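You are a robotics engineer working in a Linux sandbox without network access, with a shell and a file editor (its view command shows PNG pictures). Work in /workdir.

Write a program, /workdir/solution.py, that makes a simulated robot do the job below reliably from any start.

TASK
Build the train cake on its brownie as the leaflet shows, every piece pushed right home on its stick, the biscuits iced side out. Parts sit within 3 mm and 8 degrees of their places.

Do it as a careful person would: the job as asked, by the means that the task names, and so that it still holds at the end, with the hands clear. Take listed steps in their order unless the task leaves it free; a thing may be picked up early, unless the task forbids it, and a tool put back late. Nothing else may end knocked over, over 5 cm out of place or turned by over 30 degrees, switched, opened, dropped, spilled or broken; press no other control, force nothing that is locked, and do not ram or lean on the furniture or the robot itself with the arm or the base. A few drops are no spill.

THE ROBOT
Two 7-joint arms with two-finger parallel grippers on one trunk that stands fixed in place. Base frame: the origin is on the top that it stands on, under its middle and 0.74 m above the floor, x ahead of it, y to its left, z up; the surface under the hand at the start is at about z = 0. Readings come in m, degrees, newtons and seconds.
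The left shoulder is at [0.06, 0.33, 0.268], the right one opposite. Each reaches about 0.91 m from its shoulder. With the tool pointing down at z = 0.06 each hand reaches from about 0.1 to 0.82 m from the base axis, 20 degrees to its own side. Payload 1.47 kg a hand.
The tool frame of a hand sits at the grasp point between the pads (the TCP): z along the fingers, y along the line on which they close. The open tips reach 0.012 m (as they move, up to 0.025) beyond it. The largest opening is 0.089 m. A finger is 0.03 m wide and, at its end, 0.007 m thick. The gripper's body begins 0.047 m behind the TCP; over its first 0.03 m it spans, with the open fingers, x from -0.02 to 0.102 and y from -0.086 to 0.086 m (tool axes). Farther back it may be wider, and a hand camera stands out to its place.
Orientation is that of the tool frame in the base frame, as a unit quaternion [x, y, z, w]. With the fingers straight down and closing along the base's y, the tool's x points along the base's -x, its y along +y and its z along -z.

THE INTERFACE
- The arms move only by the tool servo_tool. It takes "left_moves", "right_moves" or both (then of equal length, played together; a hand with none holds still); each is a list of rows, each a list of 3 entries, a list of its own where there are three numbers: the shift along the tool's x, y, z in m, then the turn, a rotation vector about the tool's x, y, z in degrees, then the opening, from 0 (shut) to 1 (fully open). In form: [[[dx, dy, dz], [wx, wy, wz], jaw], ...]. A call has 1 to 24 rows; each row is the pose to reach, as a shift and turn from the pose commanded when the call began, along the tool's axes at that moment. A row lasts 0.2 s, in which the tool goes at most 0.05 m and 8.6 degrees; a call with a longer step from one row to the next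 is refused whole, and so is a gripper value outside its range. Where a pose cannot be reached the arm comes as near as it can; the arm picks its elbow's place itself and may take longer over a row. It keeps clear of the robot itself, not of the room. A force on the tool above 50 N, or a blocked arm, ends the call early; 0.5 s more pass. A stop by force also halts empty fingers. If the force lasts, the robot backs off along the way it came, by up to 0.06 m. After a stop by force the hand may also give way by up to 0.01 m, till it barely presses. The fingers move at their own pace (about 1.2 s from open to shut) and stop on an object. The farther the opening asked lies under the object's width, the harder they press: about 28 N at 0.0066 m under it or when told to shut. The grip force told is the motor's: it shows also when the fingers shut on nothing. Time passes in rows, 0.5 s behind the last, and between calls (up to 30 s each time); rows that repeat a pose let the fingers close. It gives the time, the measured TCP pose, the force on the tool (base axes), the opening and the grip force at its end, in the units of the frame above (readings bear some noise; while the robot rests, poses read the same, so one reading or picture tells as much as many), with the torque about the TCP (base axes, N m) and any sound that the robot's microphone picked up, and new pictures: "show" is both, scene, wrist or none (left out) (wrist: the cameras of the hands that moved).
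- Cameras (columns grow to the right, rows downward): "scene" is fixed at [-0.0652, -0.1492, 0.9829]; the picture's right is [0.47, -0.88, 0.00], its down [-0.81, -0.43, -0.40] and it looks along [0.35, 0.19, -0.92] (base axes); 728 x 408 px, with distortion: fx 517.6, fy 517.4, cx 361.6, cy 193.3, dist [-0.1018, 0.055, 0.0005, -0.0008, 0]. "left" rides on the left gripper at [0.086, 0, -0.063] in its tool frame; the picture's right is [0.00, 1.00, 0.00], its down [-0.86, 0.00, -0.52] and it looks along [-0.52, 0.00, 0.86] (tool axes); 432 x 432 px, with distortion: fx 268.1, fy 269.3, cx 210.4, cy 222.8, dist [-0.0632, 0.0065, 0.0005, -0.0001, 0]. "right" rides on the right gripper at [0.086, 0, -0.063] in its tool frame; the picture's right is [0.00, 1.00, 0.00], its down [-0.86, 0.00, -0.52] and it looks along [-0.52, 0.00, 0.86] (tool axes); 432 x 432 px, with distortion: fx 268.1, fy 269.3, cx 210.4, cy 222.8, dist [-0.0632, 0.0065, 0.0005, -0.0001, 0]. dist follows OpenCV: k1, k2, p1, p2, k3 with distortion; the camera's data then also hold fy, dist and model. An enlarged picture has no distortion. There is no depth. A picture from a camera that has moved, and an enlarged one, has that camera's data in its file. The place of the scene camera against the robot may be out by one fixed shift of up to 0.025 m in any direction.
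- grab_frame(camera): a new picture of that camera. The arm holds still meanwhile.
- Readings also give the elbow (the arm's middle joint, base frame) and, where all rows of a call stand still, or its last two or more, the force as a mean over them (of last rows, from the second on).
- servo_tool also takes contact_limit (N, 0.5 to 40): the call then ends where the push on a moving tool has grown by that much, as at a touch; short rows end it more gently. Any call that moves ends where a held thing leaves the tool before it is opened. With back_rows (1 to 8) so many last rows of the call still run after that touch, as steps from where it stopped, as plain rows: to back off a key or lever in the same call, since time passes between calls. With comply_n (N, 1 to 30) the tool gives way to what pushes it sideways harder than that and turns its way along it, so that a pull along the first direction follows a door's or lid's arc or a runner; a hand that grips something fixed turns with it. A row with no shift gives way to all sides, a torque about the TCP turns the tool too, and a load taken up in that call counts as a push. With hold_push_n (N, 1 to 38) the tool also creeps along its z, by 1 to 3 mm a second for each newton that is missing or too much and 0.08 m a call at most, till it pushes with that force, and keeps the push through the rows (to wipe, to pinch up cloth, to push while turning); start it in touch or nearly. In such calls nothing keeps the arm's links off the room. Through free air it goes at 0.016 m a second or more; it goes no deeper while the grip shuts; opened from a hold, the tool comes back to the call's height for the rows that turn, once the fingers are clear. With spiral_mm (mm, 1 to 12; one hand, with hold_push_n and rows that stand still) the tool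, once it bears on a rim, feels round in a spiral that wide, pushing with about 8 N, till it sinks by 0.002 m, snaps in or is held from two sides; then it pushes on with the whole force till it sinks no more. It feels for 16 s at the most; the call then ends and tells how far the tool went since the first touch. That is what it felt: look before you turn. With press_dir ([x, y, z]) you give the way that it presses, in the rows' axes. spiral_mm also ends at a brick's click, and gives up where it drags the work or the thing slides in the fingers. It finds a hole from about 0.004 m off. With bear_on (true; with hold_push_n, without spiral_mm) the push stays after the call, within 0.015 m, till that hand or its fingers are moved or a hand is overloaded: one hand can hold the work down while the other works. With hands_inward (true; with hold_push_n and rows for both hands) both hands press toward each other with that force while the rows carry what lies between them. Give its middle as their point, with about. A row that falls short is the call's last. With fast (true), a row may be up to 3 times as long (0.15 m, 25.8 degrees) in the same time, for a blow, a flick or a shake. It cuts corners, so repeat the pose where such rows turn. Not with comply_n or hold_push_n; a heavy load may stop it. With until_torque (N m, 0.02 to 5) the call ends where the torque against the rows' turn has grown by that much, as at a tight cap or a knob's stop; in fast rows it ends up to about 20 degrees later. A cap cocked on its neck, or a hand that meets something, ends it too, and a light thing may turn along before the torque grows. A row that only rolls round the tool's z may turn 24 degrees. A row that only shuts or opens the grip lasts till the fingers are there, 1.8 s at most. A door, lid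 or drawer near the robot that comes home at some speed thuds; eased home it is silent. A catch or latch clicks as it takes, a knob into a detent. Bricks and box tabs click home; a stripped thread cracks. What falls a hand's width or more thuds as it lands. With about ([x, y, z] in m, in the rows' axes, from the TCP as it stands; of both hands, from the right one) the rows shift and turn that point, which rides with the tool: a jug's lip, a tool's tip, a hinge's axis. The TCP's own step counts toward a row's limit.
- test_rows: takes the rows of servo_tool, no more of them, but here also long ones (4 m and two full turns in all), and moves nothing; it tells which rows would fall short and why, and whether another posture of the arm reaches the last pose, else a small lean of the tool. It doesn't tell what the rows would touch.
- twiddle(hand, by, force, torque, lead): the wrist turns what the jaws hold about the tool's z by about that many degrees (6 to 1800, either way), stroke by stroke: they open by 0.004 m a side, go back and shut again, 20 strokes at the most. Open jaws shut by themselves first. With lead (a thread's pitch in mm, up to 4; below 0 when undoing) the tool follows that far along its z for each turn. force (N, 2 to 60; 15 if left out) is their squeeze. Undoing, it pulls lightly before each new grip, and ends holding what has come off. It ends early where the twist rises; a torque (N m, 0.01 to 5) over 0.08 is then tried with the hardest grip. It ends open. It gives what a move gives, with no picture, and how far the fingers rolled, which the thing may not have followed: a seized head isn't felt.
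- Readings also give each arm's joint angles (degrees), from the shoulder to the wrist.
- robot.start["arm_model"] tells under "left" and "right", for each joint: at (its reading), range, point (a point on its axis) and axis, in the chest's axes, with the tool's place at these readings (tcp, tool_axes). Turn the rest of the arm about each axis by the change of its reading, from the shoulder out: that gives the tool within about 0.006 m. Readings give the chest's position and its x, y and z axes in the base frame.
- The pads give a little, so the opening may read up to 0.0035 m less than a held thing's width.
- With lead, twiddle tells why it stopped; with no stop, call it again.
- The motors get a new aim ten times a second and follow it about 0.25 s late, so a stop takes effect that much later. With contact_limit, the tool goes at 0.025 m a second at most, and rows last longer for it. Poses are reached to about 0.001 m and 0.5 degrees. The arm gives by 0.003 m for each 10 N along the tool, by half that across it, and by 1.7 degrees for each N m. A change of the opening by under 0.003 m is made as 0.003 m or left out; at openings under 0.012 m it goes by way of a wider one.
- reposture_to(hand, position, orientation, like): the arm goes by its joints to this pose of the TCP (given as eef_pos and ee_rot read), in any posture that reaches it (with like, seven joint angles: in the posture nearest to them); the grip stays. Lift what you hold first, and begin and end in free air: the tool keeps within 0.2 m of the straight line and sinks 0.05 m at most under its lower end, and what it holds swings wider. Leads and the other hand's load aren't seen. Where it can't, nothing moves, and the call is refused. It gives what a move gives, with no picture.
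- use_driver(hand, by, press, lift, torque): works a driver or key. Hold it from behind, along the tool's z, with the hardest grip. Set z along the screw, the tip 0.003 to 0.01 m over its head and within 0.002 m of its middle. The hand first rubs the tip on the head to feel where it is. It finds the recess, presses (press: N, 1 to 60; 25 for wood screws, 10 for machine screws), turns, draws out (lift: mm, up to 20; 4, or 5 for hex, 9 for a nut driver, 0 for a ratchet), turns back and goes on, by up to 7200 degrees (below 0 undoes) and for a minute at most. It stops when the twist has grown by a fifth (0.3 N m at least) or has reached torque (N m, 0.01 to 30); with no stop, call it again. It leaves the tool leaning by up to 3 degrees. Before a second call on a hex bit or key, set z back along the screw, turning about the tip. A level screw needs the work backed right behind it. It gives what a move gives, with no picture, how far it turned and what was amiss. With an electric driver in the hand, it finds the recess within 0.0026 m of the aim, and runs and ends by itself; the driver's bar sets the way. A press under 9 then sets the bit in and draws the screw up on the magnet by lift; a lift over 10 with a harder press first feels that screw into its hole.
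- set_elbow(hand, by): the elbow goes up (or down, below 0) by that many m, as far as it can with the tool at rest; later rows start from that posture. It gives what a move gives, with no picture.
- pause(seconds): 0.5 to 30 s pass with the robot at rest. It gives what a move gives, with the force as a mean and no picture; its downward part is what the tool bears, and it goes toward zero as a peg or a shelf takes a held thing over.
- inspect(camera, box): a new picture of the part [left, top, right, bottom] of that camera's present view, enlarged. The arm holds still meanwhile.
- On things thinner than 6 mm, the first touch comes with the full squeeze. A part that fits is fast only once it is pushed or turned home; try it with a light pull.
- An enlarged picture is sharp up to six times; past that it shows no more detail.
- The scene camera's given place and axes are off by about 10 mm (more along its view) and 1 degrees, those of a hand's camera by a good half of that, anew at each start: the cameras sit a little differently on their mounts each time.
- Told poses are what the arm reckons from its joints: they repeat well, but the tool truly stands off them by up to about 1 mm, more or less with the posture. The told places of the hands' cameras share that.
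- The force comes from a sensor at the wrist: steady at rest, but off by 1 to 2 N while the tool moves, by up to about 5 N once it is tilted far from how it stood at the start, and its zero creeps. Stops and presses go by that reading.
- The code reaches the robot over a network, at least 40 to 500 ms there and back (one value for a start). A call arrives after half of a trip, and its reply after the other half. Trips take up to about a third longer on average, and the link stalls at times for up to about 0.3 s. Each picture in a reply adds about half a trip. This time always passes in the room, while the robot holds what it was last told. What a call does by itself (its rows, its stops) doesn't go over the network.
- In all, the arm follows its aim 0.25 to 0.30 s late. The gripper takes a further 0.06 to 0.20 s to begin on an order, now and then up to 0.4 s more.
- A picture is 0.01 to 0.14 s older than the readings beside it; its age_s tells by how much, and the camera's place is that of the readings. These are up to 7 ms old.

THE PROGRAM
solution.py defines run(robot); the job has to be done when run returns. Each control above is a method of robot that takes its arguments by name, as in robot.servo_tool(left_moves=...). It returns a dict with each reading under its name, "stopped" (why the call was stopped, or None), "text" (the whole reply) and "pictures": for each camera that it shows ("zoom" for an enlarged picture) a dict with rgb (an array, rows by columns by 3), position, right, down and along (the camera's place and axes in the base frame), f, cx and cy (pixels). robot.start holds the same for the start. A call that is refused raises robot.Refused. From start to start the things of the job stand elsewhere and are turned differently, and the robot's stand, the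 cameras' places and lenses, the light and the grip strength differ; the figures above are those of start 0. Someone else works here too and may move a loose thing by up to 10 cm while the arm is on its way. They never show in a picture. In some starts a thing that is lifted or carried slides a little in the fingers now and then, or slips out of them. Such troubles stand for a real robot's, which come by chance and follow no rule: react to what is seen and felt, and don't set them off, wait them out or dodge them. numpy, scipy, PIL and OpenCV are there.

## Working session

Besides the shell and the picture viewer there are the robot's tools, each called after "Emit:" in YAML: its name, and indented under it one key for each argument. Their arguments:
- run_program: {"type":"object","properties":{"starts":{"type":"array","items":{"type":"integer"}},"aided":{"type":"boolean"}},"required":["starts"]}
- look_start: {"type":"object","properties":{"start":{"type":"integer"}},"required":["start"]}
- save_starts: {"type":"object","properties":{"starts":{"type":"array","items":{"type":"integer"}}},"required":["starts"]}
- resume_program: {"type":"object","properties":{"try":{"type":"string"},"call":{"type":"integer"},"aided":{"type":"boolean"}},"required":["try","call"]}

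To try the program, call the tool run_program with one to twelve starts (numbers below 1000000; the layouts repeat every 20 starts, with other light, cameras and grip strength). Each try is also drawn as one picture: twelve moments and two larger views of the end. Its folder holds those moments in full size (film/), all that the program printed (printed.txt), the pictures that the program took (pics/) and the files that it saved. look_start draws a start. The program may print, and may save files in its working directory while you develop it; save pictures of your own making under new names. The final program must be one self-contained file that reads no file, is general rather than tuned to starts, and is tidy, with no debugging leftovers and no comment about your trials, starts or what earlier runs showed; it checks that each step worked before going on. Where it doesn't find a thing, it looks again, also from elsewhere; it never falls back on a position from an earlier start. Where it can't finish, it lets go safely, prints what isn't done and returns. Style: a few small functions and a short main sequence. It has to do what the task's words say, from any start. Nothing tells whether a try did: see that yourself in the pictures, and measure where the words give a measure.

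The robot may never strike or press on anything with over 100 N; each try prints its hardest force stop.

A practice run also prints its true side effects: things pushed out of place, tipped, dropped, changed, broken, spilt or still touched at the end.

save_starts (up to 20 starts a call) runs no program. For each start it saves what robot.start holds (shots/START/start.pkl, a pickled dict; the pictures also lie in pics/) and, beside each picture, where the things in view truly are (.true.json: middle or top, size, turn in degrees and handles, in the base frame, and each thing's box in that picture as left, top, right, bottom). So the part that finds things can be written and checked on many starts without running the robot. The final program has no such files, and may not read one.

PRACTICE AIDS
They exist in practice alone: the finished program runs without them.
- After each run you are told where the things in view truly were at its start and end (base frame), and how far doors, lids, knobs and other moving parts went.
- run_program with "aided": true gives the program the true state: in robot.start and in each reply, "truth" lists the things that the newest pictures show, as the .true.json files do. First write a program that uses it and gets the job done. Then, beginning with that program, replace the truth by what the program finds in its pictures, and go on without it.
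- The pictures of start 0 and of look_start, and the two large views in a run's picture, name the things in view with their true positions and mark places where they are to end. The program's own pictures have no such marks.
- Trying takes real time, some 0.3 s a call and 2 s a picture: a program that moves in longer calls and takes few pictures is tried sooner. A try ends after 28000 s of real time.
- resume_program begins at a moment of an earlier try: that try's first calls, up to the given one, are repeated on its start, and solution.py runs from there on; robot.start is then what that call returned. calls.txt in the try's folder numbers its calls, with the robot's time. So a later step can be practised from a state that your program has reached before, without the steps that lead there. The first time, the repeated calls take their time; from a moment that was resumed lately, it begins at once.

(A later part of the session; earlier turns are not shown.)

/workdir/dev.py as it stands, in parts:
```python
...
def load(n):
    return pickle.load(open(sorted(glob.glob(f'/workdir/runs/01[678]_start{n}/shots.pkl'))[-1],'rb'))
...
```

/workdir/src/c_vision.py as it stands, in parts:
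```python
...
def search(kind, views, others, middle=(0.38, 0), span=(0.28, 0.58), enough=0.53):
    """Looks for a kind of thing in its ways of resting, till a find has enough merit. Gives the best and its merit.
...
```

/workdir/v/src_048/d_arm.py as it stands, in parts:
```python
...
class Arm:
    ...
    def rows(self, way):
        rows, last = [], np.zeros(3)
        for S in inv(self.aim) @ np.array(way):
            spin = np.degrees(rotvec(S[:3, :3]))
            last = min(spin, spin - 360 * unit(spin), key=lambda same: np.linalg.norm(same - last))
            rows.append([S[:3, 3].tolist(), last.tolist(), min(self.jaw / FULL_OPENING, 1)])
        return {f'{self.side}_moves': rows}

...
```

View /workdir/v/a.jpg

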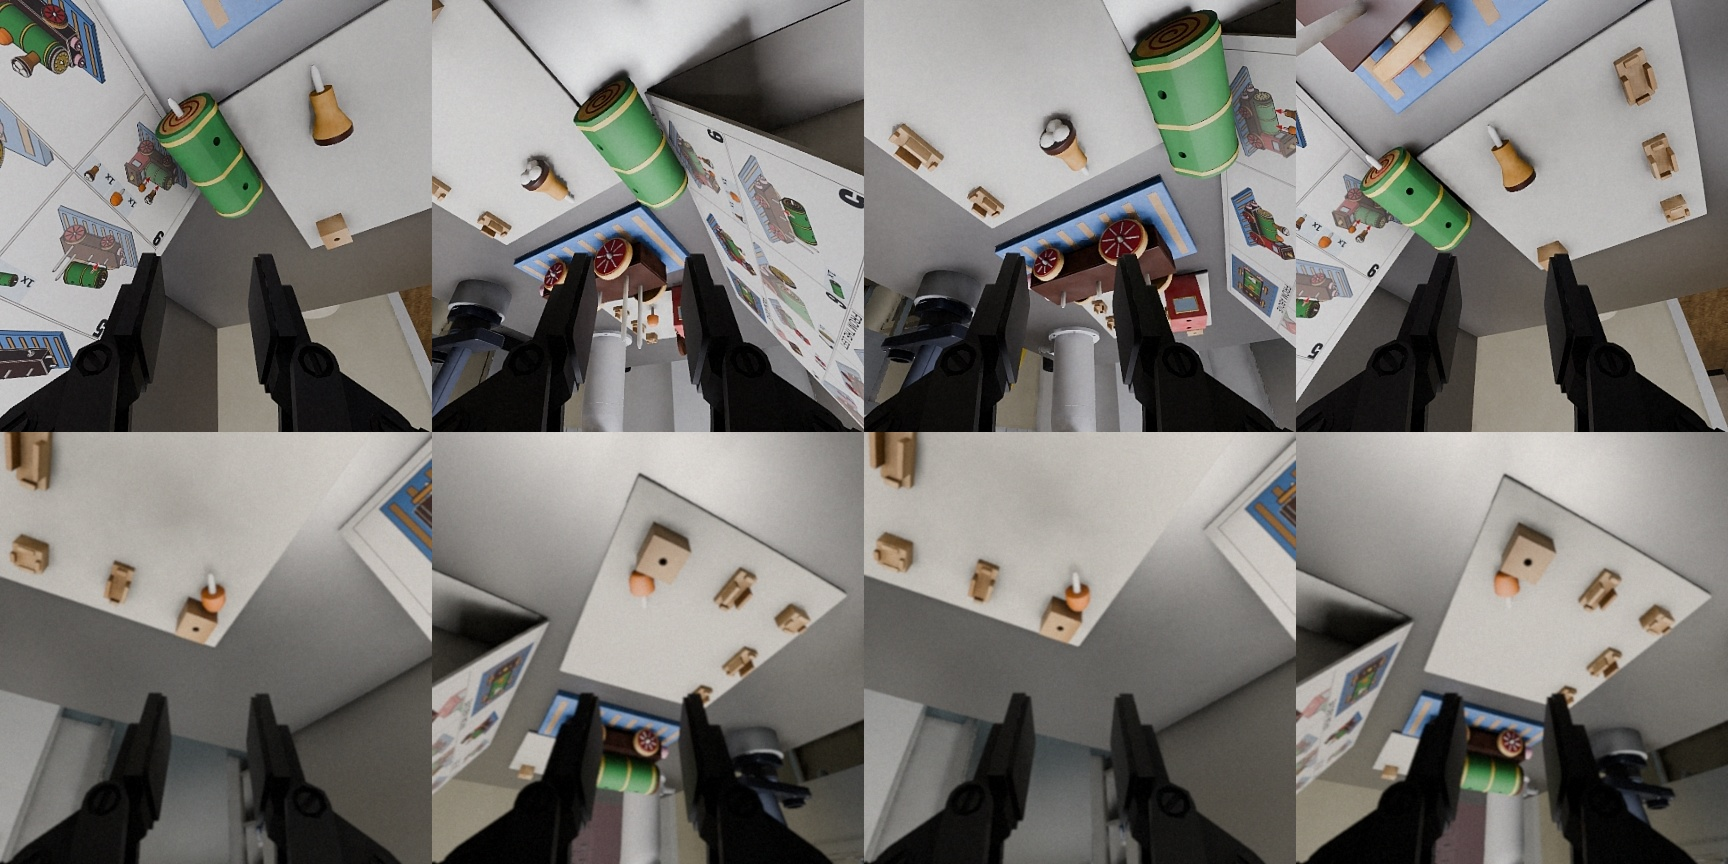

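```bash
cd /workdir; python - <<'E'
import glob,re
for f in sorted(glob.glob('runs/0[234]*_start*/log.txt')):
    if int(f[5:8])<30: continue
    L=open(f).read().split('\n')
    for name in ('boiler','cab'):
        on=False;out=[]
        for l in L:
            t=l[5:].strip()
            if t.startswith('====='): on=' '.join(t.split()[1:-2])==name
            if not on: continue
            if t.startswith('grip'): out.append('G['+' '.join(t.split()[1:][:1]+t.split()[-3:])+']')
            if t.startswith('in hand'):
                m=re.search(r'd<\[([^\]]*)\] \[([^\]]*)\]> (\S+)',t)
                if m: out.append('%s(%s)'%(m[1].split()[2],m[3][:-1]))
            if t.startswith('TROUBLE'): out.append('TR')
        if out and name=='boiler': print(f[5:-8],name,' '.join(out)[:190])
E
```

```text
034_start31 boiler G[3.40 3.40 51.30 1.40] G[6.60 6.60 48.10 2.40] G[9.80 9.80 45.50 4.20] -0.1(4.0) -0.2(3.7) -0.3(4.1) -0.1(3.9) 0.1(4.7)
034_start32 boiler G[3.40 3.40 51.30 1.60] G[6.60 6.60 48.00 1.70] G[9.80 9.80 45.60 3.70] -0.5(4.0) -0.3(3.5) -0.0(3.6)
034_start33 boiler TR G[3.40 3.40 51.10 0.90] G[6.60 6.60 48.40 2.30] G[9.80 9.80 46.40 4.80] -0.5(5.2) 0.3(4.7) -0.2(4.6)
034_start34 boiler G[3.40 3.40 51.30 1.00] G[6.60 6.60 48.00 2.50] 0.9(2.4) 3.7(2.5) -0.3(1.8)
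034_start35 boiler G[3.40 3.40 51.30 0.60] G[6.60 6.60 47.30 2.40] G[9.80 9.80 43.20 3.90] -0.2(4.5) -0.3(4.1) 0.3(3.6)
034_start36 boiler G[3.40 3.40 50.80 0.90] G[6.60 6.60 48.00 2.40] G[9.80 9.80 45.60 3.10] -0.7(3.4) 0.2(3.2) -0.1(3.8)
034_start37 boiler G[3.40 3.40 51.20 1.40] G[6.60 6.60 47.30 2.10] G[9.80 9.80 48.50 0.10] TR G[3.40 3.40 50.30 0.30] G[6.60 6.60 47.30 1.00] G[9.80 9.80 44.40 3.00] -1.0(3.0) -0.1(2.7) 0.3(3.3)
034_start38 boiler G[3.40 3.40 51.30 1.60] G[6.60 6.60 47.90 2.40] G[9.80 9.80 45.90 4.90] 0.0(4.4) -0.3(3.5) -0.1(4.0)
034_start39 boiler G[3.40 3.40 51.20 1.20] G[6.60 6.60 47.90 2.00] G[9.80 9.80 45.90 3.70] -0.3(3.3) -0.4(2.9) 0.2(3.5)
034_start46 boiler G[3.40 3.40 49.30 2.30] G[6.60 6.60 48.60 7.60] 6.3(0.1) TR G[3.40 3.40 51.10 0.60] G[6.60 6.60 46.50 2.90] 2.9(2.8) 1.0(2.4) 0.5(1.6)
034_start48 boiler G[3.40 3.40 50.00 2.10] G[6.60 6.60 44.00 0.10] G[9.80 9.80 44.90 4.20] 13.8(0.0) TR G[3.40 3.40 51.20 0.70] G[6.60 6.60 48.80 3.80] 5.6(1.0) 0.3(1.3) 0.4(1.0)
034_start49 boiler G[3.40 3.40 51.20 1.00] G[6.60 6.60 47.60 3.30] -0.6(2.9) 0.6(2.6) 0.6(3.0)
035_start40 boiler G[3.40 3.40 50.80 1.10] G[6.60 6.60 48.30 2.10] G[9.80 9.80 45.80 3.60] -0.4(3.6) -0.0(3.5) -0.2(3.7)
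035_start41 boiler G[3.40 3.40 51.10 1.00] G[6.60 6.60 48.50 2.30] G[9.80 9.80 45.50 5.50] 4.0(3.6) -0.8(3.4) 0.3(3.8)
035_start42 boiler G[3.40 3.40 50.80 1.50] G[6.60 6.60 48.30 0.80] G[9.80 9.80 44.00 4.30] -0.6(3.3) -0.0(2.9) -0.1(3.3)
035_start43 boiler G[3.40 3.40 51.20 0.70] G[6.60 6.60 48.00 2.30] G[9.80 9.80 45.90 5.20] -0.0(4.4) -1.4(4.3) 0.3(4.2)
035_start44 boiler G[3.40 3.40 51.50 1.40] G[6.60 6.60 48.10 3.50] 0.0(3.2) -0.2(2.6) -0.0(3.0)
035_start47 boiler G[3.40 3.40 51.10 1.00] G[6.60 6.60 48.50 2.60] 5.1(2.2) 2.7(2.1) 0.3(2.1)
035_start54 boiler G[3.40 3.40 49.90 1.10] G[6.60 6.60 48.00 1.80] G[9.80 9.80 44.30 1.50] TR G[3.40 3.40 50.80 0.30] G[6.60 6.60 47.10 0.90] G[9.80 9.80 44.00 2.60] -1.6(2.1) 0.4(3.3) -0.2(2.4)
035_start55 boiler G[3.40 3.40 50.40 1.20] G[6.60 6.60 47.60 3.30] -0.3(3.0) -0.0(3.2) -0.2(2.5)
035_start57 boiler G[3.40 3.40 50.90 1.40] G[6.60 6.60 48.60 2.70] 5.4(2.0) 1.9(1.4) 0.2(2.3)
035_start65 boiler G[3.40 3.40 50.80 1.40] G[6.60 6.60 48.30 2.10] G[9.80 9.80 45.50 3.80] 0.1(3.2) -0.3(3.5) 0.1(3.2)
035_start68 boiler G[3.40 3.40 50.80 1.10] G[6.60 6.60 48.40 1.80] G[9.80 9.80 46.00 3.70] -0.5(3.2) 3.1(2.9) 0.2(3.3)
035_start69 boiler G[3.40 3.40 51.20 1.00] G[6.60 6.60 47.90 2.60] 3.1(1.5) 2.7(1.6) -0.2(2.3)
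037_start50 boiler G[4.80 4.80 50.00 1.10] TR G[4.80 4.80 49.70 1.10] 12.3(1.0) -1.7(0.0) TR G[4.80 4.80 49.70 1.80] 3.9(0.9) 0.9(1.0) 0.1(1.5)
037_start51 boiler G[4.80 4.80 49.70 1.10] 3.3(0.7) 2.8(0.0) TR TR TR TR TR TR TR TR
037_start52 boiler G[4.80 4.80 50.00 1.30] 3.6(1.1) 0.1(1.1) 0.0(1.4)
037_start53 boiler G[4.80 4.80 49.60 1.50] 7.0(1.8) 2.3(0.9) -0.1(0.8)
037_start56 boiler G[4.80 4.80 49.60 1.70] 7.6(1.2) -0.0(1.0) 0.2(1.1)
037_start58 boiler G[4.80 4.80 49.60 0.90] -4.3(0.0) TR G[4.80 4.80 50.00 1.30] -3.3(0.0) TR G[4.80 4.80 49.60 0.80] TR G[4.80 4.80 49.60 1.40] 9.6(0.6) TR G[4.80 4.80 49.60 0.80] 21.4(1.2) 0.2(0.2) TR G[4.80 
037_start59 boiler G[4.80 4.80 48.00 2.40] 8.4(2.0) 0.1(1.8) -0.1(1.6)
037_start63 boiler G[4.80 4.80 49.90 0.90] TR G[4.80 4.80 49.90 0.90] TR G[4.80 4.80 49.90 0.90] 12.1(0.6) -4.4(0.0) TR TR TR G[4.80 4.80 49.60 0.80] 11.8(0.1) TR G[4.80 4.80 49.60 0.50] 13.2(0.1) TR G[4.80 4.
037_start74 boiler G[4.80 4.80 50.00 1.80] TR G[4.80 4.80 49.60 1.50] 0.7(0.9) 5.2(0.5) 0.9(0.4) -5.2(1.2) 2.2(0.8) -1.1(0.9) 2.3(1.2) TR G[4.80 4.80 49.10 0.80] 6.4(1.2) 0.3(0.8) 0.0(1.4) -3.5(1.4) -0.1(1.3) 
037_start77 boiler G[4.80 4.80 49.60 0.90] 8.6(0.8) -0.3(1.2) -0.1(1.0)
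037_start88 boiler G[4.80 4.80 49.70 1.40] 7.5(1.7) -0.3(1.4) 0.3(1.8)
037_start89 boiler G[4.80 4.80 49.70 1.20] 2.0(1.0) 0.5(1.8) 0.3(1.4)
038_start51 boiler G[49.20 49.7/1.8 49.7/1.2 49.7/1.5] G[46.10 45.1/3.1 45.1/3.6 45.1/4.1] -0.3(3.3) 10.5(3.1) -0.1(2.7) -0.1(3.5) -1.1(2.7) -0.4(3.6)
038_start54 boiler G[49.20 48.4/2.4 48.4/1.9 48.4/2.0] 3.4(1.8) 1.4(2.0) 0.4(1.7)
038_start58 boiler G[49.20 49.6/1.6 49.6/1.3 49.6/1.3] G[46.10 47.6/1.9 47.6/2.4 47.6/1.7] 2.6(2.1) 2.4(2.1) -0.1(1.8) 0.2(0.1) TR TR TR TR TR TR TR TR
038_start60 boiler G[49.20 49.7/1.6 49.7/1.8 49.7/1.1] G[46.10 46.5/0.9 46.5/1.2 46.5/0.8] G[43.00 43.7/2.0 43.7/2.0 43.7/1.8] 5.5(2.1) 0.2(2.1) -1.0(1.7)
038_start61 boiler G[49.20 50.0/1.2 50.0/1.4 50.0/1.3] G[46.10 47.3/2.4 47.3/2.7 47.3/2.7] 0.8(2.0) 3.6(2.7) 0.4(2.3)
038_start62 boiler G[49.20 50.2/1.5 50.2/1.3 50.2/1.7] G[46.10 47.2/2.9 47.2/2.8 47.2/3.0] -0.5(2.7) 0.6(2.2) -0.3(2.7)
038_start63 boiler G[49.20 49.9/0.7 49.9/1.2 49.9/1.3] G[46.10 46.8/1.8 46.8/1.5 46.8/1.1] G[43.00 44.4/3.0 44.4/3.1 44.4/3.0] -0.1(3.5) -0.2(3.4) 0.1(3.8)
038_start64 boiler G[49.20 49.6/1.1 49.6/1.1 49.6/1.8] G[46.10 46.7/2.7 46.7/3.3 46.7/2.6] 0.1(3.1) 1.1(2.1) -0.1(2.8)
038_start66 boiler G[49.20 50.0/1.2 50.0/0.9 50.0/1.3] G[46.10 46.7/3.5 46.7/2.7 46.7/2.9] 0.2(2.3) 1.1(2.4) 0.6(3.0)
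038_start67 boiler G[49.20 49.7/1.6 49.7/1.0 49.7/1.3] G[46.10 46.9/1.8 46.9/1.9 46.9/1.5] G[43.00 44.1/2.2 44.1/1.6 44.1/1.6] 4.1(1.2) 2.5(2.0) 0.0(0.9) TR G[49.20 48.6/1.6 48.6/1.2 48.6/1.4] G[46.10 47.3/1.2
038_start74 boiler G[49.20 50.0/0.5 50.0/1.2 50.0/0.8] G[46.10 47.3/2.4 47.3/2.3 47.3/2.0] 1.6(2.4) 2.4(1.9) 0.1(2.0)
038_start77 boiler G[49.20 50.0/1.0 50.0/1.6 50.0/1.2] G[46.10 47.6/2.8 47.6/3.0 47.6/2.4] 0.1(2.7) 1.7(2.2) 0.1(2.1)
048_start58 boiler G[48.20 49.2/1.5 49.2/1.6 49.2/1.5] G[47.00 48.0/2.6 48.0/2.9 48.0/2.0] 5.0(1.7) 0.1(1.7) -0.2(2.5)
048_start60 boiler G[48.20 48.6/2.3 48.6/1.8 48.6/1.8] 4.7(1.5) 0.4(0.8) 0.2(1.5)
048_start67 boiler G[48.20 48.6/2.2 48.6/2.2 48.6/1.6] 11.5(1.1) 0.2(1.5) -0.3(1.7)
048_start70 boiler G[48.20 48.8/1.5 48.8/1.8 48.8/1.5] G[47.00 47.5/1.8 47.5/1.8 47.5/1.5] 1.2(2.1) 1.4(2.0) 1.7(1.5)
048_start72 boiler G[48.20 48.8/2.1 48.8/2.5 48.8/2.4] 4.0(1.6) 2.8(1.4) 0.3(2.0)
048_start73 boiler G[48.20 49.0/1.7 49.0/1.8 49.0/1.5] 9.9(1.6) 1.2(1.3) -0.3(1.4)
048_start75 boiler G[48.20 48.9/1.5 48.9/1.3 48.9/1.7] 0.8(0.8) 0.5(0.9) 0.4(0.9)
048_start76 boiler G[48.20 48.9/1.8 48.9/2.4 48.9/1.5] 6.2(1.9) TR G[29.00 31.2/3.1 31.2/2.8 31.2/3.6] 0.7(3.4) G[29.00 30.9/3.4 30.9/4.3 30.9/3.9] 0.1(4.2) G[29.00 30.9/5.9 30.9/5.8 30.9/5.9] -0.3(5.7) G[29.0
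048_start78 boiler G[48.20 49.5/1.9 49.5/1.8 49.5/1.9] 2.6(1.8) 3.6(1.6) -0.0(1.6)
048_start79 boiler G[48.20 47.2/2.4 47.2/2.2 47.2/2.4] 1.2(2.3) 2.4(1.6) 0.1(2.3)
048_start80 boiler G[48.20 48.5/2.8 48.5/2.6 48.5/3.0] 0.4(2.3) -0.4(1.5) 1.3(2.0)
```

```bash
cd /workdir; for d in runs/039* runs/04[0-2]*; do echo "== $d"; grep EXP $d/log.txt | cut -c9-120 | awk '{k=$1; $1=""; a[k]=a[k] " ||" $0; if(!(k in s)){s[k]=1;o[n++]=k}} END{for(i=0;i<n;i++) print o[i] ":" a[o[i]]}' | sed 's/ |//g; s/ [0-9]\.[0-9]s//g'; done; for d in runs/036*; do echo "== $d"; grep "EXP boiler" $d/log.txt | cut -c21-150 | sed 's/ [0-9]\.[0-9]s//g' ; done; cat x_g2.py; cat fc.py
```

```text
== runs/039_start60
d4.8:| 49.7/1.5 49.7/1.5 49.7/1.1| 48.3/2.1 48.3/2.3 48.3/1.9| 49.7/1.5 49.7/1.4 49.7/1.2| 45.8/14.2 49.7/0.3 49.7/0.4| 48.3/1.3 48.3/0.6 48.3/1.4| 47.6/9.8 49.7/0.5 49.7/0.1| 49.3/0.0 49.7/0.0 49.7/0.5
d5.8:| 46.9/3.3 46.9/3.6 46.9/2.6| 47.3/2.9 47.3/2.9 47.3/3.0| 48.6/1.9 48.6/1.9 48.6/2.3| 47.3/3.1 47.3/2.8 47.3/2.9| 48.6/2.0 48.6/1.8 48.6/1.5| 49.3/1.6 49.3/1.5 49.3/1.4
2.8-5.9:| 51.1/0.8 51.1/0.5 51.1/0.7 47.3/2.1 47.6/3.0 47.6/2.6| 51.4/0.8 51.4/0.5 51.4/1.3 48.3/4.3 47.6/2.0 47.6/2.5| 51.4/0.2 51.4/0.4 51.4/0.4 48.3/6.2 47.3/3.2 47.3/2.7| 51.4/0.3 51.1/0.2 51.4/0.1 47.3/2.2 47.6/2.6 47.6/2.9| 51.4/0.3 51.4/0.5 51.4/0.5 47.6/2.6 47.6/2.2 47.6/2.2| 51.4/0.5 51.4/0.1 51.4/0.6 48.3/5.9 47.6/2.3 47.6/2.2
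ramp7:| 48.3/4.5 47.6/1.7 47.6/1.7| 53.6/1.5 47.6/1.8 47.6/1.9| 47.3/1.8 47.3/1.3 47.3/2.3| 50.4/6.0 47.6/1.4 47.6/1.7| 45.8/2.4 45.8/2.2 45.8/2.5| 47.6/1.4 47.6/1.4 47.6/1.1
ramp9:| 45.8/2.3 45.8/2.1 45.8/2.2| 44.8/3.2 44.8/2.8 44.8/3.1| 52.2/0.1 44.1/3.5 44.1/3.2| 43.7/3.2 43.7/3.5 43.7/2.9| 44.8/2.9 44.8/2.0 44.8/2.1| 45.5/1.6 45.5/1.8 45.5/1.2
== runs/040_start48
d5.3:| 49.1/4.5 50.8/0.6 51.2/0.1| 49.6/1.6 49.6/1.8 49.6/2.1| 49.6/2.2 49.6/1.7 49.6/2.0| 49.6/2.9 49.6/2.2 49.6/1.8| 49.6/2.5 49.6/1.7 49.6/1.9| 49.6/2.0 49.6/2.1 49.6/2.1| 49.6/2.6 49.6/1.6 49.6/1.7| 49.6/2.3 49.6/1.7 49.6/2.6
d5.8:| 47.6/9.7 49.6/1.5 48.8/0.2| 49.6/2.0 44.9/12.1 49.6/2.9| 49.1/2.5 49.1/2.3 49.1/2.4| 49.1/2.6 49.1/2.5 49.1/2.5| 49.1/2.4 49.1/2.4 49.6/2.5| 49.6/2.1 49.6/2.4 49.6/2.2| 49.1/2.3 49.1/1.6 49.1/1.5| 49.1/2.4 49.1/1.6 49.1/2.5| 49.1/2.8 49.1/2.5 49.6/2.6| 49.6/1.9 49.6/2.6 49.6/2.4| 48.8/1.9 48.8/2.4 48.8/2.9| 47.6/3.4 47.6/3.9 47.6/3.7
d6.3:| 48.8/2.8 48.8/2.8 48.8/2.7| 49.1/2.7 49.1/2.5 49.1/2.2| 47.6/5.1 48.8/5.7 57.1/0.1| 48.8/2.5 48.8/2.1 48.8/2.2| 48.8/2.3 48.8/1.6 48.8/2.8| 49.1/2.4 49.1/2.0 49.1/2.4| 46.4/12.6 48.5/5.3 51.2/0.1| 51.2/3.6 51.2/0.0 48.8/2.0| 48.8/1.8 48.8/1.8 48.8/2.0| 49.1/2.7 50.8/6.3 50.3/0.0
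d6.8:| 44.0/13.2 47.9/4.2 47.9/2.8| 48.5/0.1 47.6/3.4 47.6/2.7| 47.6/2.9 47.6/3.3 47.6/2.8| 47.3/5.4 47.9/4.3 51.2/7.4| 48.5/3.0 48.5/3.0 48.5/2.5| 48.5/3.2 48.5/2.3 48.5/2.2| 48.8/2.3 48.5/1.9 48.8/1.6| 46.7/4.2 46.7/4.0 46.7/4.3
== runs/041_start46
d5.3:| 46.9/4.0 46.9/4.0 46.9/3.8| 47.3/4.3 47.3/3.7 47.3/4.1| 46.9/4.1 47.3/3.5 46.9/4.3| 47.6/3.0 47.6/2.9 47.6/3.2| 49.3/2.6 49.7/2.7 49.7/2.2| 49.3/1.6 49.3/2.6 49.3/2.2| 47.3/4.6 47.3/3.9 47.3/3.9| 47.9/2.9 47.9/3.4 47.9/3.2
d5.8:| 48.6/6.4 47.9/4.1 47.6/1.9| 46.9/3.7 46.9/4.1 46.9/4.0| 49.3/1.6 49.3/1.3 49.3/1.7| 48.6/1.9 48.6/1.3 48.6/1.4| 47.3/3.3 47.3/2.6 47.3/3.4| 47.3/3.5 47.3/3.1 47.3/3.4| 48.6/1.8 48.6/1.7 48.6/2.5| 46.9/3.2 46.9/3.6 46.9/3.6| 46.9/3.4 46.9/3.8 46.9/4.1| 48.6/2.6 48.6/1.8 48.6/2.4| 47.3/3.2 47.3/3.7 47.3/3.3| 48.6/1.4 48.6/1.9 48.6/1.7
d6.3:| 48.3/2.1 48.3/2.6 48.3/2.0| 48.3/2.1 48.3/2.1 48.3/1.5| 46.5/3.5 46.5/4.0 46.5/4.3| 46.5/3.8 46.5/3.9 46.5/3.5| 48.3/2.1 48.3/2.0 48.3/2.6| 46.5/4.2 46.5/3.4 46.5/3.7| 48.3/2.3 48.3/2.0 48.3/1.9| 46.5/4.0 46.5/4.2 46.5/3.9| 46.9/3.7 46.9/4.0 46.9/3.5| 48.3/2.2 48.3/2.2 48.3/1.9
d6.8:| 46.5/3.8 46.9/3.4 46.9/3.6| 45.8/4.1 45.8/4.6 45.8/4.6| 46.5/4.0 46.5/4.5 46.5/4.1| 47.9/2.5 47.9/2.4 47.9/2.2| 47.9/2.5 47.9/2.4 47.9/2.5| 47.9/2.7 47.9/2.8 47.9/2.7| 46.5/3.5 46.5/4.0 46.5/4.6| 46.9/4.0 46.9/4.3 46.9/3.3
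== runs/042_start67
d5.3:| 49.3/1.1 49.3/1.0 49.3/1.2| 47.3/2.3 47.3/3.1 47.3/2.8| 48.6/1.7 48.6/1.3 48.6/1.6| 49.3/1.7 49.3/1.2 49.3/1.0| 47.9/2.3 47.9/2.1 47.9/2.1| 47.9/2.0 47.9/2.1 47.9/1.7| 48.3/2.1 47.9/1.5 47.9/1.8| 47.9/1.1 47.9/1.7 47.9/1.9
d5.8:| 48.6/1.1 48.6/1.8 48.6/1.9| 47.3/2.5 47.3/2.4 47.3/2.3| 48.6/1.3 48.6/1.5 48.6/1.3| 45.8/2.9 45.8/2.7 45.8/3.1| 48.6/1.5 48.6/1.6 48.6/1.5| 46.9/2.5 46.9/2.3 46.9/3.3| 46.5/2.8 46.5/2.3 46.5/3.0| 46.9/2.5 46.9/2.5 46.9/2.6| 46.9/2.5 46.9/2.7 46.9/2.7| 48.3/1.2 48.6/1.8 48.6/1.9| 47.3/2.7 47.3/2.0 47.3/2.4| 47.6/3.0 47.3/2.6 47.3/2.4
d6.3:| 46.9/2.6 46.9/2.8 46.9/3.3| 45.8/3.2 45.8/2.7 45.8/3.3| 45.8/2.9 45.8/3.9 45.8/3.7| 46.5/2.6 46.9/3.0 46.9/2.9| 48.3/2.2 48.3/2.2 48.3/2.4| 45.1/3.4 45.5/3.7 45.5/3.9| 47.9/1.9 48.3/2.2 48.3/2.1| 45.8/3.0 45.8/3.3 45.8/3.5| 46.9/2.7 46.9/2.2 46.9/3.1| 48.3/2.2 48.3/2.0 48.3/2.6
d6.8:| 45.5/4.4 45.5/4.4 45.5/4.1| 45.8/3.0 45.8/3.2 45.8/3.4| 47.9/2.3 47.9/2.7 47.9/1.7| 47.6/1.8 47.9/2.2 47.9/2.0| 45.8/2.9 45.8/2.9 45.8/3.0| 47.9/2.4 47.9/2.3 47.9/2.4| 47.6/1.9 47.9/2.2 47.9/2.1| 45.5/3.4 45.5/3.9 45.5/3.7
== runs/036_start37
 a [49.0] 49.6/1.3 49.6/1.5 49.6/1.6
 a [49.0] 49.1/2.4 49.1/1.9 49.1/1.6
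 a [49.0] 49.6/1.4 49.6/1.0 49.6/1.9
 a [49.0] 49.1/1.4 49.1/2.1 49.1/1.8
 a [49.0] 49.6/2.0 49.6/1.4 49.6/1.5
 b [47.0] 47.3/2.3 47.3/3.0 47.3/2.8
 b [47.0] 47.9/2.1 47.9/2.3 47.9/2.2
 b [47.0] 47.9/2.6 47.9/2.3 47.9/2.8
 b [47.0] 47.9/1.9 47.9/2.9 47.9/3.0
 b [47.0] 47.6/3.0 47.6/2.5 47.6/2.3
 c [56.0] 55.6/0.2 [47.0] 47.6/2.8 47.6/2.6 47.6/2.6
 c [56.0] 56.4/0.0 [47.0] 47.6/2.8 47.6/2.7 47.6/2.9
 c [56.0] 56.4/0.1 [47.0] 44.0/16.2 45.6/0.1 47.6/2.3
 c [56.0] 56.4/0.0 [47.0] 47.3/2.8 47.3/1.9 47.3/1.7
 c [56.0] 55.9/0.0 [47.0] 47.9/1.7 47.9/2.4 47.9/2.0
 d [45.0] 46.1/3.0 46.1/2.9 46.1/3.1
 d [45.0] 46.1/2.8 46.4/3.5 46.4/3.2
 d [45.0] 46.4/3.0 46.4/2.6 46.4/2.7
 d [45.0] 46.4/3.1 46.4/3.0 46.4/2.7
 d [45.0] 44.4/0.1 45.6/4.1 45.6/4.2
 e [50.6] 50.8/0.4 50.8/0.8 50.8/0.5 [47.4] 47.6/2.5 47.6/2.0 47.6/2.2
 e [50.6] 50.8/0.6 50.8/0.7 50.8/0.7 [47.4] 47.6/1.6 47.6/1.5 47.6/2.6
 e [50.6] 50.8/0.6 50.8/1.2 50.8/0.5 [47.4] 47.6/1.9 47.6/1.9 47.6/2.3
 e [50.6] 50.8/0.0 50.8/0.5 50.8/0.6 [47.4] 47.6/2.1 47.6/2.2 47.6/2.1
 e [50.6] 50.8/0.8 50.8/0.3 50.8/0.1 [47.4] 47.6/2.3 47.6/1.8 47.6/2.0
== runs/036_start46
 a [49.0] 47.6/3.1 47.6/2.7 47.6/3.2
 a [49.0] 47.9/3.3 47.9/2.7 47.9/2.9
 a [49.0] 49.7/2.2 49.7/1.4 49.7/1.5
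 a [49.0] 49.7/1.8 49.7/2.2 49.7/2.0
 a [49.0] 47.9/2.9 47.9/2.7 47.9/2.8
 b [47.0] 47.9/2.7 47.9/2.9 47.9/3.3
 b [47.0] 46.5/4.8 46.5/5.3 46.5/4.7
 b [47.0] 50.8/0.0 56.7/0.3 46.5/3.5
 b [47.0] 45.8/3.9 45.8/3.6 45.8/4.0
 b [47.0] 47.6/2.5 47.6/1.5 47.6/1.8
 c [56.0] 56.3/0.1 [47.0] 45.5/3.8 45.5/3.5 45.5/3.9
 c [56.0] 56.3/0.0 [47.0] 47.6/2.0 47.6/1.7 47.6/2.2
 c [56.0] 56.3/0.0 [47.0] 45.5/3.0 45.5/3.3 45.5/3.8
 c [56.0] 56.3/0.0 [47.0] 45.5/3.6 45.5/3.6 45.5/3.6
 c [56.0] 56.3/0.0 [47.0] 45.5/3.3 45.5/4.6 45.5/4.8
 d [45.0] 49.3/2.5 47.3/10.1 44.1/4.5
 d [45.0] 45.8/2.8 45.8/3.0 45.8/2.6
 d [45.0] 45.8/2.7 45.8/2.2 45.8/2.7
 d [45.0] 45.8/2.3 45.8/2.9 45.8/3.2
 d [45.0] 45.8/2.6 45.8/2.7 45.8/2.6
 e [50.6] 50.8/0.2 50.8/0.0 50.8/0.2 [47.4] 47.6/1.0 47.6/2.0 47.6/0.9
 e [50.6] 50.8/0.7 50.8/0.1 50.8/0.5 [47.4] 47.3/1.7 47.3/2.3 47.3/1.8
 e [50.6] 50.8/0.1 50.8/0.6 50.8/0.3 [47.4] 45.8/2.6 45.8/2.0 45.8/2.2
 e [50.6] 50.8/0.5 50.8/0.4 50.8/0.5 [47.4] 50.0/4.5 47.9/1.0 47.9/0.9
 e [50.6] 50.8/0.6 50.8/0.6 50.8/0.0 [47.4] 47.6/1.1 47.6/1.3 47.6/1.4
== runs/036_start48
 a [49.0] 50.0/1.4 50.0/1.8 50.0/2.0
 a [49.0] 50.0/2.2 50.0/1.9 50.0/2.0
 a [49.0] 50.0/2.1 50.0/1.2 50.0/1.9
 a [49.0] 49.6/1.7 49.6/2.0 49.6/2.1
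 a [49.0] 49.6/2.9 49.6/1.9 49.6/1.6
 b [47.0] 44.9/15.0 47.6/2.0 47.6/3.1
 b [47.0] 47.9/3.4 47.9/2.6 47.9/2.6
 b [47.0] 48.5/2.5 48.5/2.7 48.5/2.7
 b [47.0] 47.3/4.1 49.1/7.8 50.0/0.1
 b [47.0] 47.9/0.1 47.3/2.0 51.2/2.8
 c [56.0] 55.9/0.1 [47.0] 48.5/2.7 48.5/3.0 48.5/2.4
 c [56.0] 55.9/0.1 [47.0] 46.4/9.4 48.5/5.8 49.6/1.1
 c [56.0] 56.4/0.1 [47.0] 46.4/4.6 46.4/4.3 46.4/4.4
 c [56.0] 56.4/0.4 [47.0] 44.9/0.1 47.6/2.8 50.0/6.4
 c [56.0] 56.4/0.1 [47.0] 46.4/4.1 46.4/4.1 46.4/4.6
 d [45.0] 46.4/4.3 46.4/4.9 46.4/4.7
 d [45.0] 46.1/4.5 46.4/4.4 46.4/4.5
 d [45.0] 46.4/4.2 46.4/4.7 46.4/4.4
 d [45.0] 46.1/7.1 46.7/6.1 46.4/4.1
 d [45.0] 46.4/2.5 46.1/5.2 46.4/4.4
 e [50.6] 50.8/1.6 50.3/1.3 50.3/1.3 [47.4] 50.0/0.0 47.6/2.3 47.6/2.4
 e [50.6] 51.2/1.4 51.2/0.9 51.2/1.1 [47.4] 46.1/12.3 48.8/4.7 55.9/0.5
 e [50.6] 51.2/1.0 51.2/0.7 51.2/0.5 [47.4] 45.6/14.3 47.9/4.3 50.0/5.7
 e [50.6] 50.8/1.1 50.8/1.0 50.8/0.9 [47.4] 56.8/0.0 48.8/1.7 48.8/1.7
 e [50.6] 50.8/0.9 50.8/1.1 50.8/0.5 [47.4] 54.1/0.9 46.1/0.1 48.5/2.2
== runs/036_start54
 a [49.0] 49.6/2.0 49.6/2.0 49.6/2.0
 a [49.0] 49.3/1.3 49.3/2.2 49.3/1.1
 a [49.0] 48.0/2.5 48.4/2.5 48.4/2.9
 a [49.0] 49.6/1.6 49.6/1.7 49.6/1.5
 a [49.0] 49.9/6.1 48.7/1.6 48.7/1.6
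 b [47.0] 47.7/2.8 47.7/2.7 47.7/2.7
 b [47.0] 47.7/2.5 47.7/2.9 47.7/2.6
 b [47.0] 47.7/2.9 47.7/2.4 47.7/2.6
 b [47.0] 47.7/1.9 47.7/2.7 47.7/2.6
 b [47.0] 47.7/2.2 47.7/2.8 47.7/2.8
 c [56.0] 56.4/0.1 [47.0] 47.7/2.8 47.7/2.0 47.7/3.0
 c [56.0] 56.4/0.1 [47.0] 47.7/2.6 47.7/2.9 47.7/3.2
 c [56.0] 55.5/0.0 [47.0] 47.7/2.6 47.7/2.5 47.7/2.4
 c [56.0] 56.4/0.1 [47.0] 47.7/2.3 47.7/2.3 47.7/2.7
 c [56.0] 56.4/0.1 [47.0] 47.7/2.7 47.7/2.4 47.7/2.5
 d [45.0] 46.5/5.9 45.3/2.9 45.3/2.8
 d [45.0] 44.0/3.2 44.0/3.6 44.0/3.2
 d [45.0] 45.9/2.4 45.9/2.3 45.9/1.2
 d [45.0] 45.6/2.7 45.9/2.1 45.9/2.2
 d [45.0] 45.6/2.0 45.6/2.3 45.6/2.1
 e [50.6] 50.8/0.8 50.8/0.7 50.8/0.7 [47.4] 46.5/1.3 46.5/2.0 46.5/1.5
 e [50.6] 50.5/0.5 50.5/0.6 50.5/0.9 [47.4] 46.5/1.7 46.5/2.2 46.5/2.0
 e [50.6] 50.5/0.1 50.5/0.6 50.5/0.1 [47.4] 46.5/2.0 46.5/1.8 46.5/2.5
 e [50.6] 51.2/0.0 51.2/0.1 51.2/0.3 [47.4] 47.7/0.8 47.7/1.3 47.7/1.3
 e [50.6] 50.8/0.9 50.8/0.3 50.8/0.1 [47.4] 46.5/1.5 46.5/2.3 46.5/1.5

def run(robot):
    import random
    side = 'left' if robot.start['left_eef_pos'][2] < 0.07 else 'right'
    rnd = random.Random(2)
    last = [robot.start]
    def go(rows):
        last[0] = robot.servo_tool(**{side + '_moves': [[[0, 0, z * MM], [0, 0, 0], w / 88.8] for z, w in rows]})
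        return s()
    def s():
        r = last[0]
        return '%.1f/%.1f' % (r[side + '_opening'] * 1e3, r[side + '_grasp_force'])
    def rest(n=2):
        out = []
        for _ in range(n):
            last[0] = robot.pause(seconds=0.5); out.append(s())
        return ' '.join(out)
    t = lambda: last[0]['time']
    note(side, s())
    P = [('d%.1f' % u, [[(0, 54 - u)]], n) for u, n in ((5.3, 8), (5.8, 12), (6.3, 10), (6.8, 8))]
    for name, calls, n in P:
        for k in range(n):
            go([(0, 65 + rnd.uniform(-2, 2))]); out = []
            for rows in calls:
                t0 = t(); out += [go(rows), '%.1fs' % (t() - t0), rest(2), '|']
            note('EXP', name, *out)
    go([(0, 65)])
"""call number just before the first grip of a step: fc.py RUN 'boiler'"""
import sys,re
for run in sys.argv[2:]:
    L=open(f'runs/{run}/log.txt').read().split('\n')
    m=[re.search(r'===== %s ([\d.]+) ([\d.]+)'%sys.argv[1],l) for l in L];m=[x for x in m if x][0];t0=max(float(m[1]),float(m[2]))
    C=[l.split() for l in open(f'runs/{run}/calls.txt')]
    for i,c in enumerate(C):
        if float(c[1])>t0 and all(x[3]=='pause' for x in C[i+1:i+4]) and c[3]=='servo_tool':
            print(run,'resume at',C[i-1][0],[x[3][:5]+x[1] for x in C[i-3:i+3]]);break
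    k=[i for i,l in enumerate(L) if '===== %s %s'%(sys.argv[1],m[1]) in l][0]
    print('  ',[l for l in L[k:] if ' plan ' in l][0][:200])
```

```bash
cd /workdir; cat > sl.py <<'E'
import glob,re,sys
for f in sorted(glob.glob('runs/0*_start*/log.txt')):
    if int(f[5:8])<int(sys.argv[1]): continue
    L=open(f).read().split('\n');out=[];step='';k=0;n=0
    for l in L:
        t=l[5:].strip()
        if t.startswith('====='): step=' '.join(t.split()[1:-2]);k=0
        if t.startswith('grip'): k=0
        if t.startswith('in hand'):
            m=re.search(r'd<\[([^\]]*)\] \[([^\]]*)\]> (\S+)',t);k+=1;n+=1
            if m and step not in('boiler',):
                d=[float(x) for x in m[1].split()];a=[float(x) for x in m[2].split()]
                if max(map(abs,d))>(1.9) or max(map(abs,a))>5: out.append('%s#%d x%.0f z%.0f r%.0f (%s)'%(''.join(w[:2] for w in step.split()),k,d[0],d[2],a[1],m[3][:-3]))
        if 'left the tool' in t and t.startswith('TROUBLE'): out.append('LOST '+step)
    if n: print(f[5:-8],'; '.join(out)[:230])
E
python sl.py 34; cat x_grip.py; cat xbuild.sh
```

```text
034_start31 frriwh#2 x-1 z-2 r0 (15); do#1 x-6 z3 r-26 (6); do#2 x2 z0 r6 (5); do#3 x1 z-0 r6 (6); do#5 x1 z0 r8 (5); do#6 x-1 z-2 r-0 (6); do#1 x-8 z5 r-28 (5); fu#2 x-2 z1 r-0 (4); fu#5 x2 z-2 r-0 (4)
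034_start32 
034_start33 
034_start34 ribu#1 x1 z1 r6 (16); lebu#1 x1 z-1 r-7 (16); lebu#2 x1 z-1 r6 (15); ca#2 x0 z4 r0 (2); LOST roof; do#1 x-0 z4 r-4 (5); do#2 x-1 z1 r-6 (5); do#3 x-2 z-1 r-38 (4); do#4 x4 z-1 r42 (5); do#5 x2 z-1 r14 (5); do#6 x-4 z2 r-16 (5); LO
034_start35 ribu#2 x-2 z2 r0 (17); lebu#2 x1 z-1 r-6 (16)
034_start36 frriwh#2 x-2 z-0 r0 (18); ribu#3 x3 z6 r28 (16); do#1 x-2 z3 r-2 (5)
034_start37 frriwh#2 x0 z-3 r0 (15); do#4 x-5 z2 r4 (6); do#5 x-1 z-1 r-10 (6); do#6 x-1 z1 r-5 (6); do#7 x5 z-3 r23 (6); do#8 x-0 z-0 r-5 (7)
034_start38 do#1 x-2 z3 r1 (5); fu#2 x0 z2 r1 (6)
034_start39 lebu#1 x-2 z2 r2 (18); do#1 x-2 z2 r-0 (4); do#4 x-7 z2 r-29 (4); do#5 x-0 z9 r31 (4); do#6 x2 z-6 r4 (4); do#7 x5 z-4 r-3 (4); do#8 x2 z-1 r-4 (4)
034_start46 do#1 x-1 z2 r2 (9); fu#2 x-3 z1 r1 (5)
034_start48 frlewh#2 x-2 z-1 r0 (19); do#7 x-2 z-8 r1 (6); do#10 x-4 z-6 r-1 (6); do#1 x-6 z4 r-15 (7); do#2 x-1 z1 r-12 (7); do#4 x2 z-3 r-3 (6); do#5 x2 z-3 r-3 (7)
034_start49 do#1 x-2 z3 r-2 (4); do#4 x-6 z2 r-26 (5); do#1 x-5 z2 r-28 (12); do#3 x-7 z3 r-12 (12)
035_start40 
035_start41 lebu#3 x-4 z3 r-2 (20); ca#1 x0 z6 r0 (2); fu#2 x-2 z1 r0 (3)
035_start42 frriwh#2 x-2 z1 r1 (18)
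035_start43 lebu#3 x4 z-3 r2 (16); do#2 x3 z-2 r0 (6)
035_start44 lebu#1 x-1 z2 r7 (18)
035_start47 lebu#2 x-5 z2 r-4 (16)
035_start54 lebu#1 x-1 z1 r7 (21)
035_start55 frlewh#3 x-2 z1 r-0 (18); do#2 x3 z2 r-0 (6); fu#2 x-2 z1 r-0 (4)
035_start57 ribu#1 x-1 z2 r0 (16)
035_start65 lebu#2 x-4 z2 r-1 (16)
035_start68 frriwh#1 x0 z-3 r-0 (16); lebu#3 x-4 z2 r-26 (16); LOST roof; LOST roof; do#1 x-0 z2 r-3 (5)
035_start69 do#1 x-0 z1 r-6 (6)
037_start50 lebu#1 x0 z0 r8 (15); LOST boiler
037_start51 frlewh#2 x-0 z-8 r0 (15)
037_start52 
037_start53 lebu#1 x0 z1 r10 (16); fu#2 x-2 z1 r-4 (4)
037_start56 lebu#1 x0 z-0 r6 (21); bodo#2 x-0 z-2 r-0 (15)
037_start58 LOST boiler; do#4 x2 z-2 r4 (6)
037_start59 
037_start63 LOST boiler; LOST boiler
037_start74 LOST boiler
037_start77 frriwh#2 x-0 z-4 r-0 (20); do#2 x2 z3 r-2 (4)
037_start88 relewh#2 x0 z2 r-3 (17); do#1 x-3 z2 r-5 (6)
037_start89 reriwh#2 x0 z7 r5 (17); reriwh#3 x0 z3 r1 (18); do#2 x2 z6 r-0 (4)
038_start51 ribu#2 x-0 z-2 r0 (20); fu#2 x-6 z3 r-9 (8)
038_start54 do#1 x3 z-2 r1 (8)
038_start58 
038_start60 lebu#1 x0 z0 r8 (21)
038_start61 bodo#3 x-0 z4 r0 (8)
038_start62 lebu#1 x0 z1 r7 (15)
038_start63 
038_start64 ca#2 x0 z7 r0 (1); do#1 x-2 z0 r-8 (5)
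038_start66 ribu#1 x-0 z1 r8 (16); lebu#1 x0 z1 r7 (16); ca#1 x-28 z-8 r-30 (0); ca#2 x5 z6 r3 (1)
038_start67 LOST boiler
038_start74 ca#1 x-0 z3 r0 (1)
038_start77 ribu#1 x0 z2 r4 (21); ca#1 x0 z2 r0 (1); ca#2 x0 z6 r0 (1)
048_start58 
048_start60 lebu#1 x0 z-0 r9 (21)
048_start67 ca#2 x-0 z7 r-0 (0)
048_start70 reriwh#2 x0 z3 r2 (18); ca#1 x0 z3 r-0 (1); ca#2 x-0 z7 r0 (1); ca#3 x7 z-3 r-1 (0)
048_start71 reriwh#1 x-0 z-4 r-8 (0); reriwh#1 x0 z10 r6 (0)
048_start72 
048_start73 
048_start75 
048_start76 frriwh#2 x-0 z-6 r0 (18); LOST boiler
048_start78 
048_start79 
048_start80 lebu#1 x0 z1 r7 (16)

def run(robot):
    import random
    scene = Scene(robot)
    scene.survey([BOILER, CAB, LARGE, LARGE])
    rnd = random.Random(1)
    def sample(arm):
        return '%.1f/%.1f' % (arm.get('opening') * 1e3, arm.get('grasp_force'))
    def trial(arm, piece, width):
        home = arm.aim
        for name, asks in PROTOCOL:
            for k in range(5):
                arm.set_jaw(width + 11 * MM)
                arm.move(pose([0, 0, rnd.uniform(0, 1.5) * MM]) @ home @ shift(rnd.uniform(-1.5, 1.5), rnd.uniform(-1, 1), 0))
                out = []
                for under in asks:
                    t = arm.read['time']; arm.set_jaw(width - under * MM); out.append('[%.1f] %.1fs %s' % (width / MM - under, arm.read['time'] - t, sample(arm)))
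                    if under > 0:
                        for _ in range(2):
                            arm.rest(); out.append(sample(arm))
                note('EXP', piece.kind.name, arm.side, name, *out)
        arm.set_jaw(width + 11 * MM)
        raise Trouble('next')
    global grip
    grip = trial
    PROTOCOL = [('a', [5]), ('b', [7]), ('c', [-2, 7]), ('d', [9]), ('e', [3.4, 6.6])]
    for kind in (CAB, BOILER):
        piece = next(t for t in scene.loose if t.kind is kind)
        scene.locate(piece)
        if plan := choose(scene, taking(scene, piece)):
            piece.T = plan.places[0]
            with contextlib.suppress(Trouble):
                take(scene, plan.arm, piece, plan.grasp)
#!/bin/bash
# experiment build: library + experiment's run() + debug helpers
cat src/*.py $1 debug.py > solution.py
```

```bash
cd /workdir; python - <<'E'
import random,re
for d in ('040_start48','041_start46','042_start67'):
    rnd=random.Random(2);rows=[]
    for l in open(f'runs/{d}/log.txt'):
        if 'EXP' not in l: continue
        w=l.split();u=float(w[2][1:]);o=65+rnd.uniform(-2,2)
        r=[tuple(map(float,x.split('/'))) for x in w if '/' in x]
        hunt=max(a for a,b in r)-min(a for a,b in r)>.6
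        rows.append((round(o-(54-u),1),'H' if hunt else '%.1f'%(r[-1][0]-54+u)))
    print(d,' '.join('%s:%s'%x for x in sorted(rows)))
E
grep -n "" runs/048_start70/calls.txt | sed -n '1,3p'; python - <<'E'
import pickle
s=pickle.load(open('/workdir/shots/0/start.pkl','rb'));print(s.keys());print(s['text'][:1500])
E
```

```text
040_start48 14.5:0.9 14.6:0.9 15.4:0.9 15.4:1.1 15.4:1.4 15.4:H 15.5:0.9 15.9:-0.6 16.2:1.1 16.3:H 16.4:1.4 16.5:1.3 16.5:1.4 16.6:0.6 16.6:1.1 16.8:1.1 17.0:0.9 17.0:1.4 17.1:0.9 17.1:H 17.2:0.9 17.2:H 17.2:H 17.2:H 17.4:H 17.5:H 17.6:0.9 17.7:0.9 17.8:0.4 18.1:0.9 18.1:H 18.5:1.3 18.6:1.4 18.8:0.9 18.9:1.4 19.0:-0.5 19.4:1.6 19.8:H
041_start46 14.5:-1.8 14.6:-1.1 15.4:0.4 15.4:0.6 15.4:0.6 15.4:0.6 15.5:-0.8 15.9:0.4 16.2:-0.8 16.3:-1.4 16.4:-0.9 16.5:-0.9 16.5:0.7 16.6:-0.9 16.6:-1.2 16.8:0.6 17.0:-1.4 17.0:0.4 17.1:-0.3 17.1:1.1 17.2:-1.2 17.2:-1.3 17.2:0.6 17.2:H 17.4:0.6 17.5:-1.2 17.6:1.0 17.7:0.4 17.8:-0.7 18.1:-1.4 18.1:-1.8 18.5:0.7 18.6:-1.3 18.8:-1.3 18.9:-1.2 19.0:-0.3 19.4:-0.7 19.8:0.7
042_start67 14.5:-0.1 14.6:0.6 15.4:-0.8 15.4:-1.9 15.4:-2.4 15.4:0.6 15.5:-0.8 15.9:-0.9 16.2:-0.8 16.3:-1.4 16.4:-1.3 16.5:0.4 16.5:0.7 16.6:-0.8 16.6:-0.9 16.8:0.6 17.0:-0.8 17.0:0.4 17.1:-1.7 17.1:0.4 17.2:-0.8 17.2:-0.9 17.2:-1.9 17.2:0.4 17.4:0.6 17.5:-1.9 17.6:-0.8 17.7:-1.7 17.8:0.7 18.1:-1.4 18.1:0.6 18.5:-1.4 18.6:-1.3 18.8:-1.3 18.9:-2.2 19.0:-1.7 19.4:0.7 19.8:0.7
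1:1 5.0 s servo_tool
2:2 10.5 s servo_tool
3:3 11.9 s servo_tool
dict_keys(['stopped', 'text', 'time', 'left_eef_pos', 'left_ee_rot', 'left_contact_force', 'left_wrist_torque', 'left_opening', 'left_grasp_force', 'left_joint angles', 'left_elbow', 'right_eef_pos', 'right_ee_rot', 'right_contact_force', 'right_wrist_torque', 'right_opening', 'right_grasp_force', 'right_joint angles', 'right_elbow', 'chest position', 'chest axes', 'pictures', 'arm_model'])
time: 0.0
left_eef_pos: [0.4536, 0.0915, 0.2669]
left_ee_rot: [0.001, 1.0, 0.0, 0.0]
left_contact_force: [0.0, 0.0, 0.0]
left_wrist_torque: [0.0, 0.0, 0.0]
left_opening: 0.0888
left_grasp_force: 0.0
left_joint angles: [27.0, -3.1, 4.1, 114.0, 0.2, 69.1, -149.0]
left_elbow: [0.091, 0.3098, 0.5632]
right_eef_pos: [0.3945, -0.2409, 0.272]
right_ee_rot: [0.0, 1.0, 0.001, 0.0]
right_contact_force: [0.0, 0.0, 0.0]
right_wrist_torque: [0.0, 0.0, 0.0]
right_opening: 0.0888
right_grasp_force: 0.1
right_joint angles: [75.0, -40.9, -46.4, 132.5, -28.7, 79.7, -137.9]
right_elbow: [0.0542, -0.4989, 0.5131]
chest position: [0.0001, -0.0, 0.2679]
chest axes: [[1.0, -0.0002, 0.0], [0.0002, 1.0, 0.0], [0.0, 0.0, 1.0]]
```

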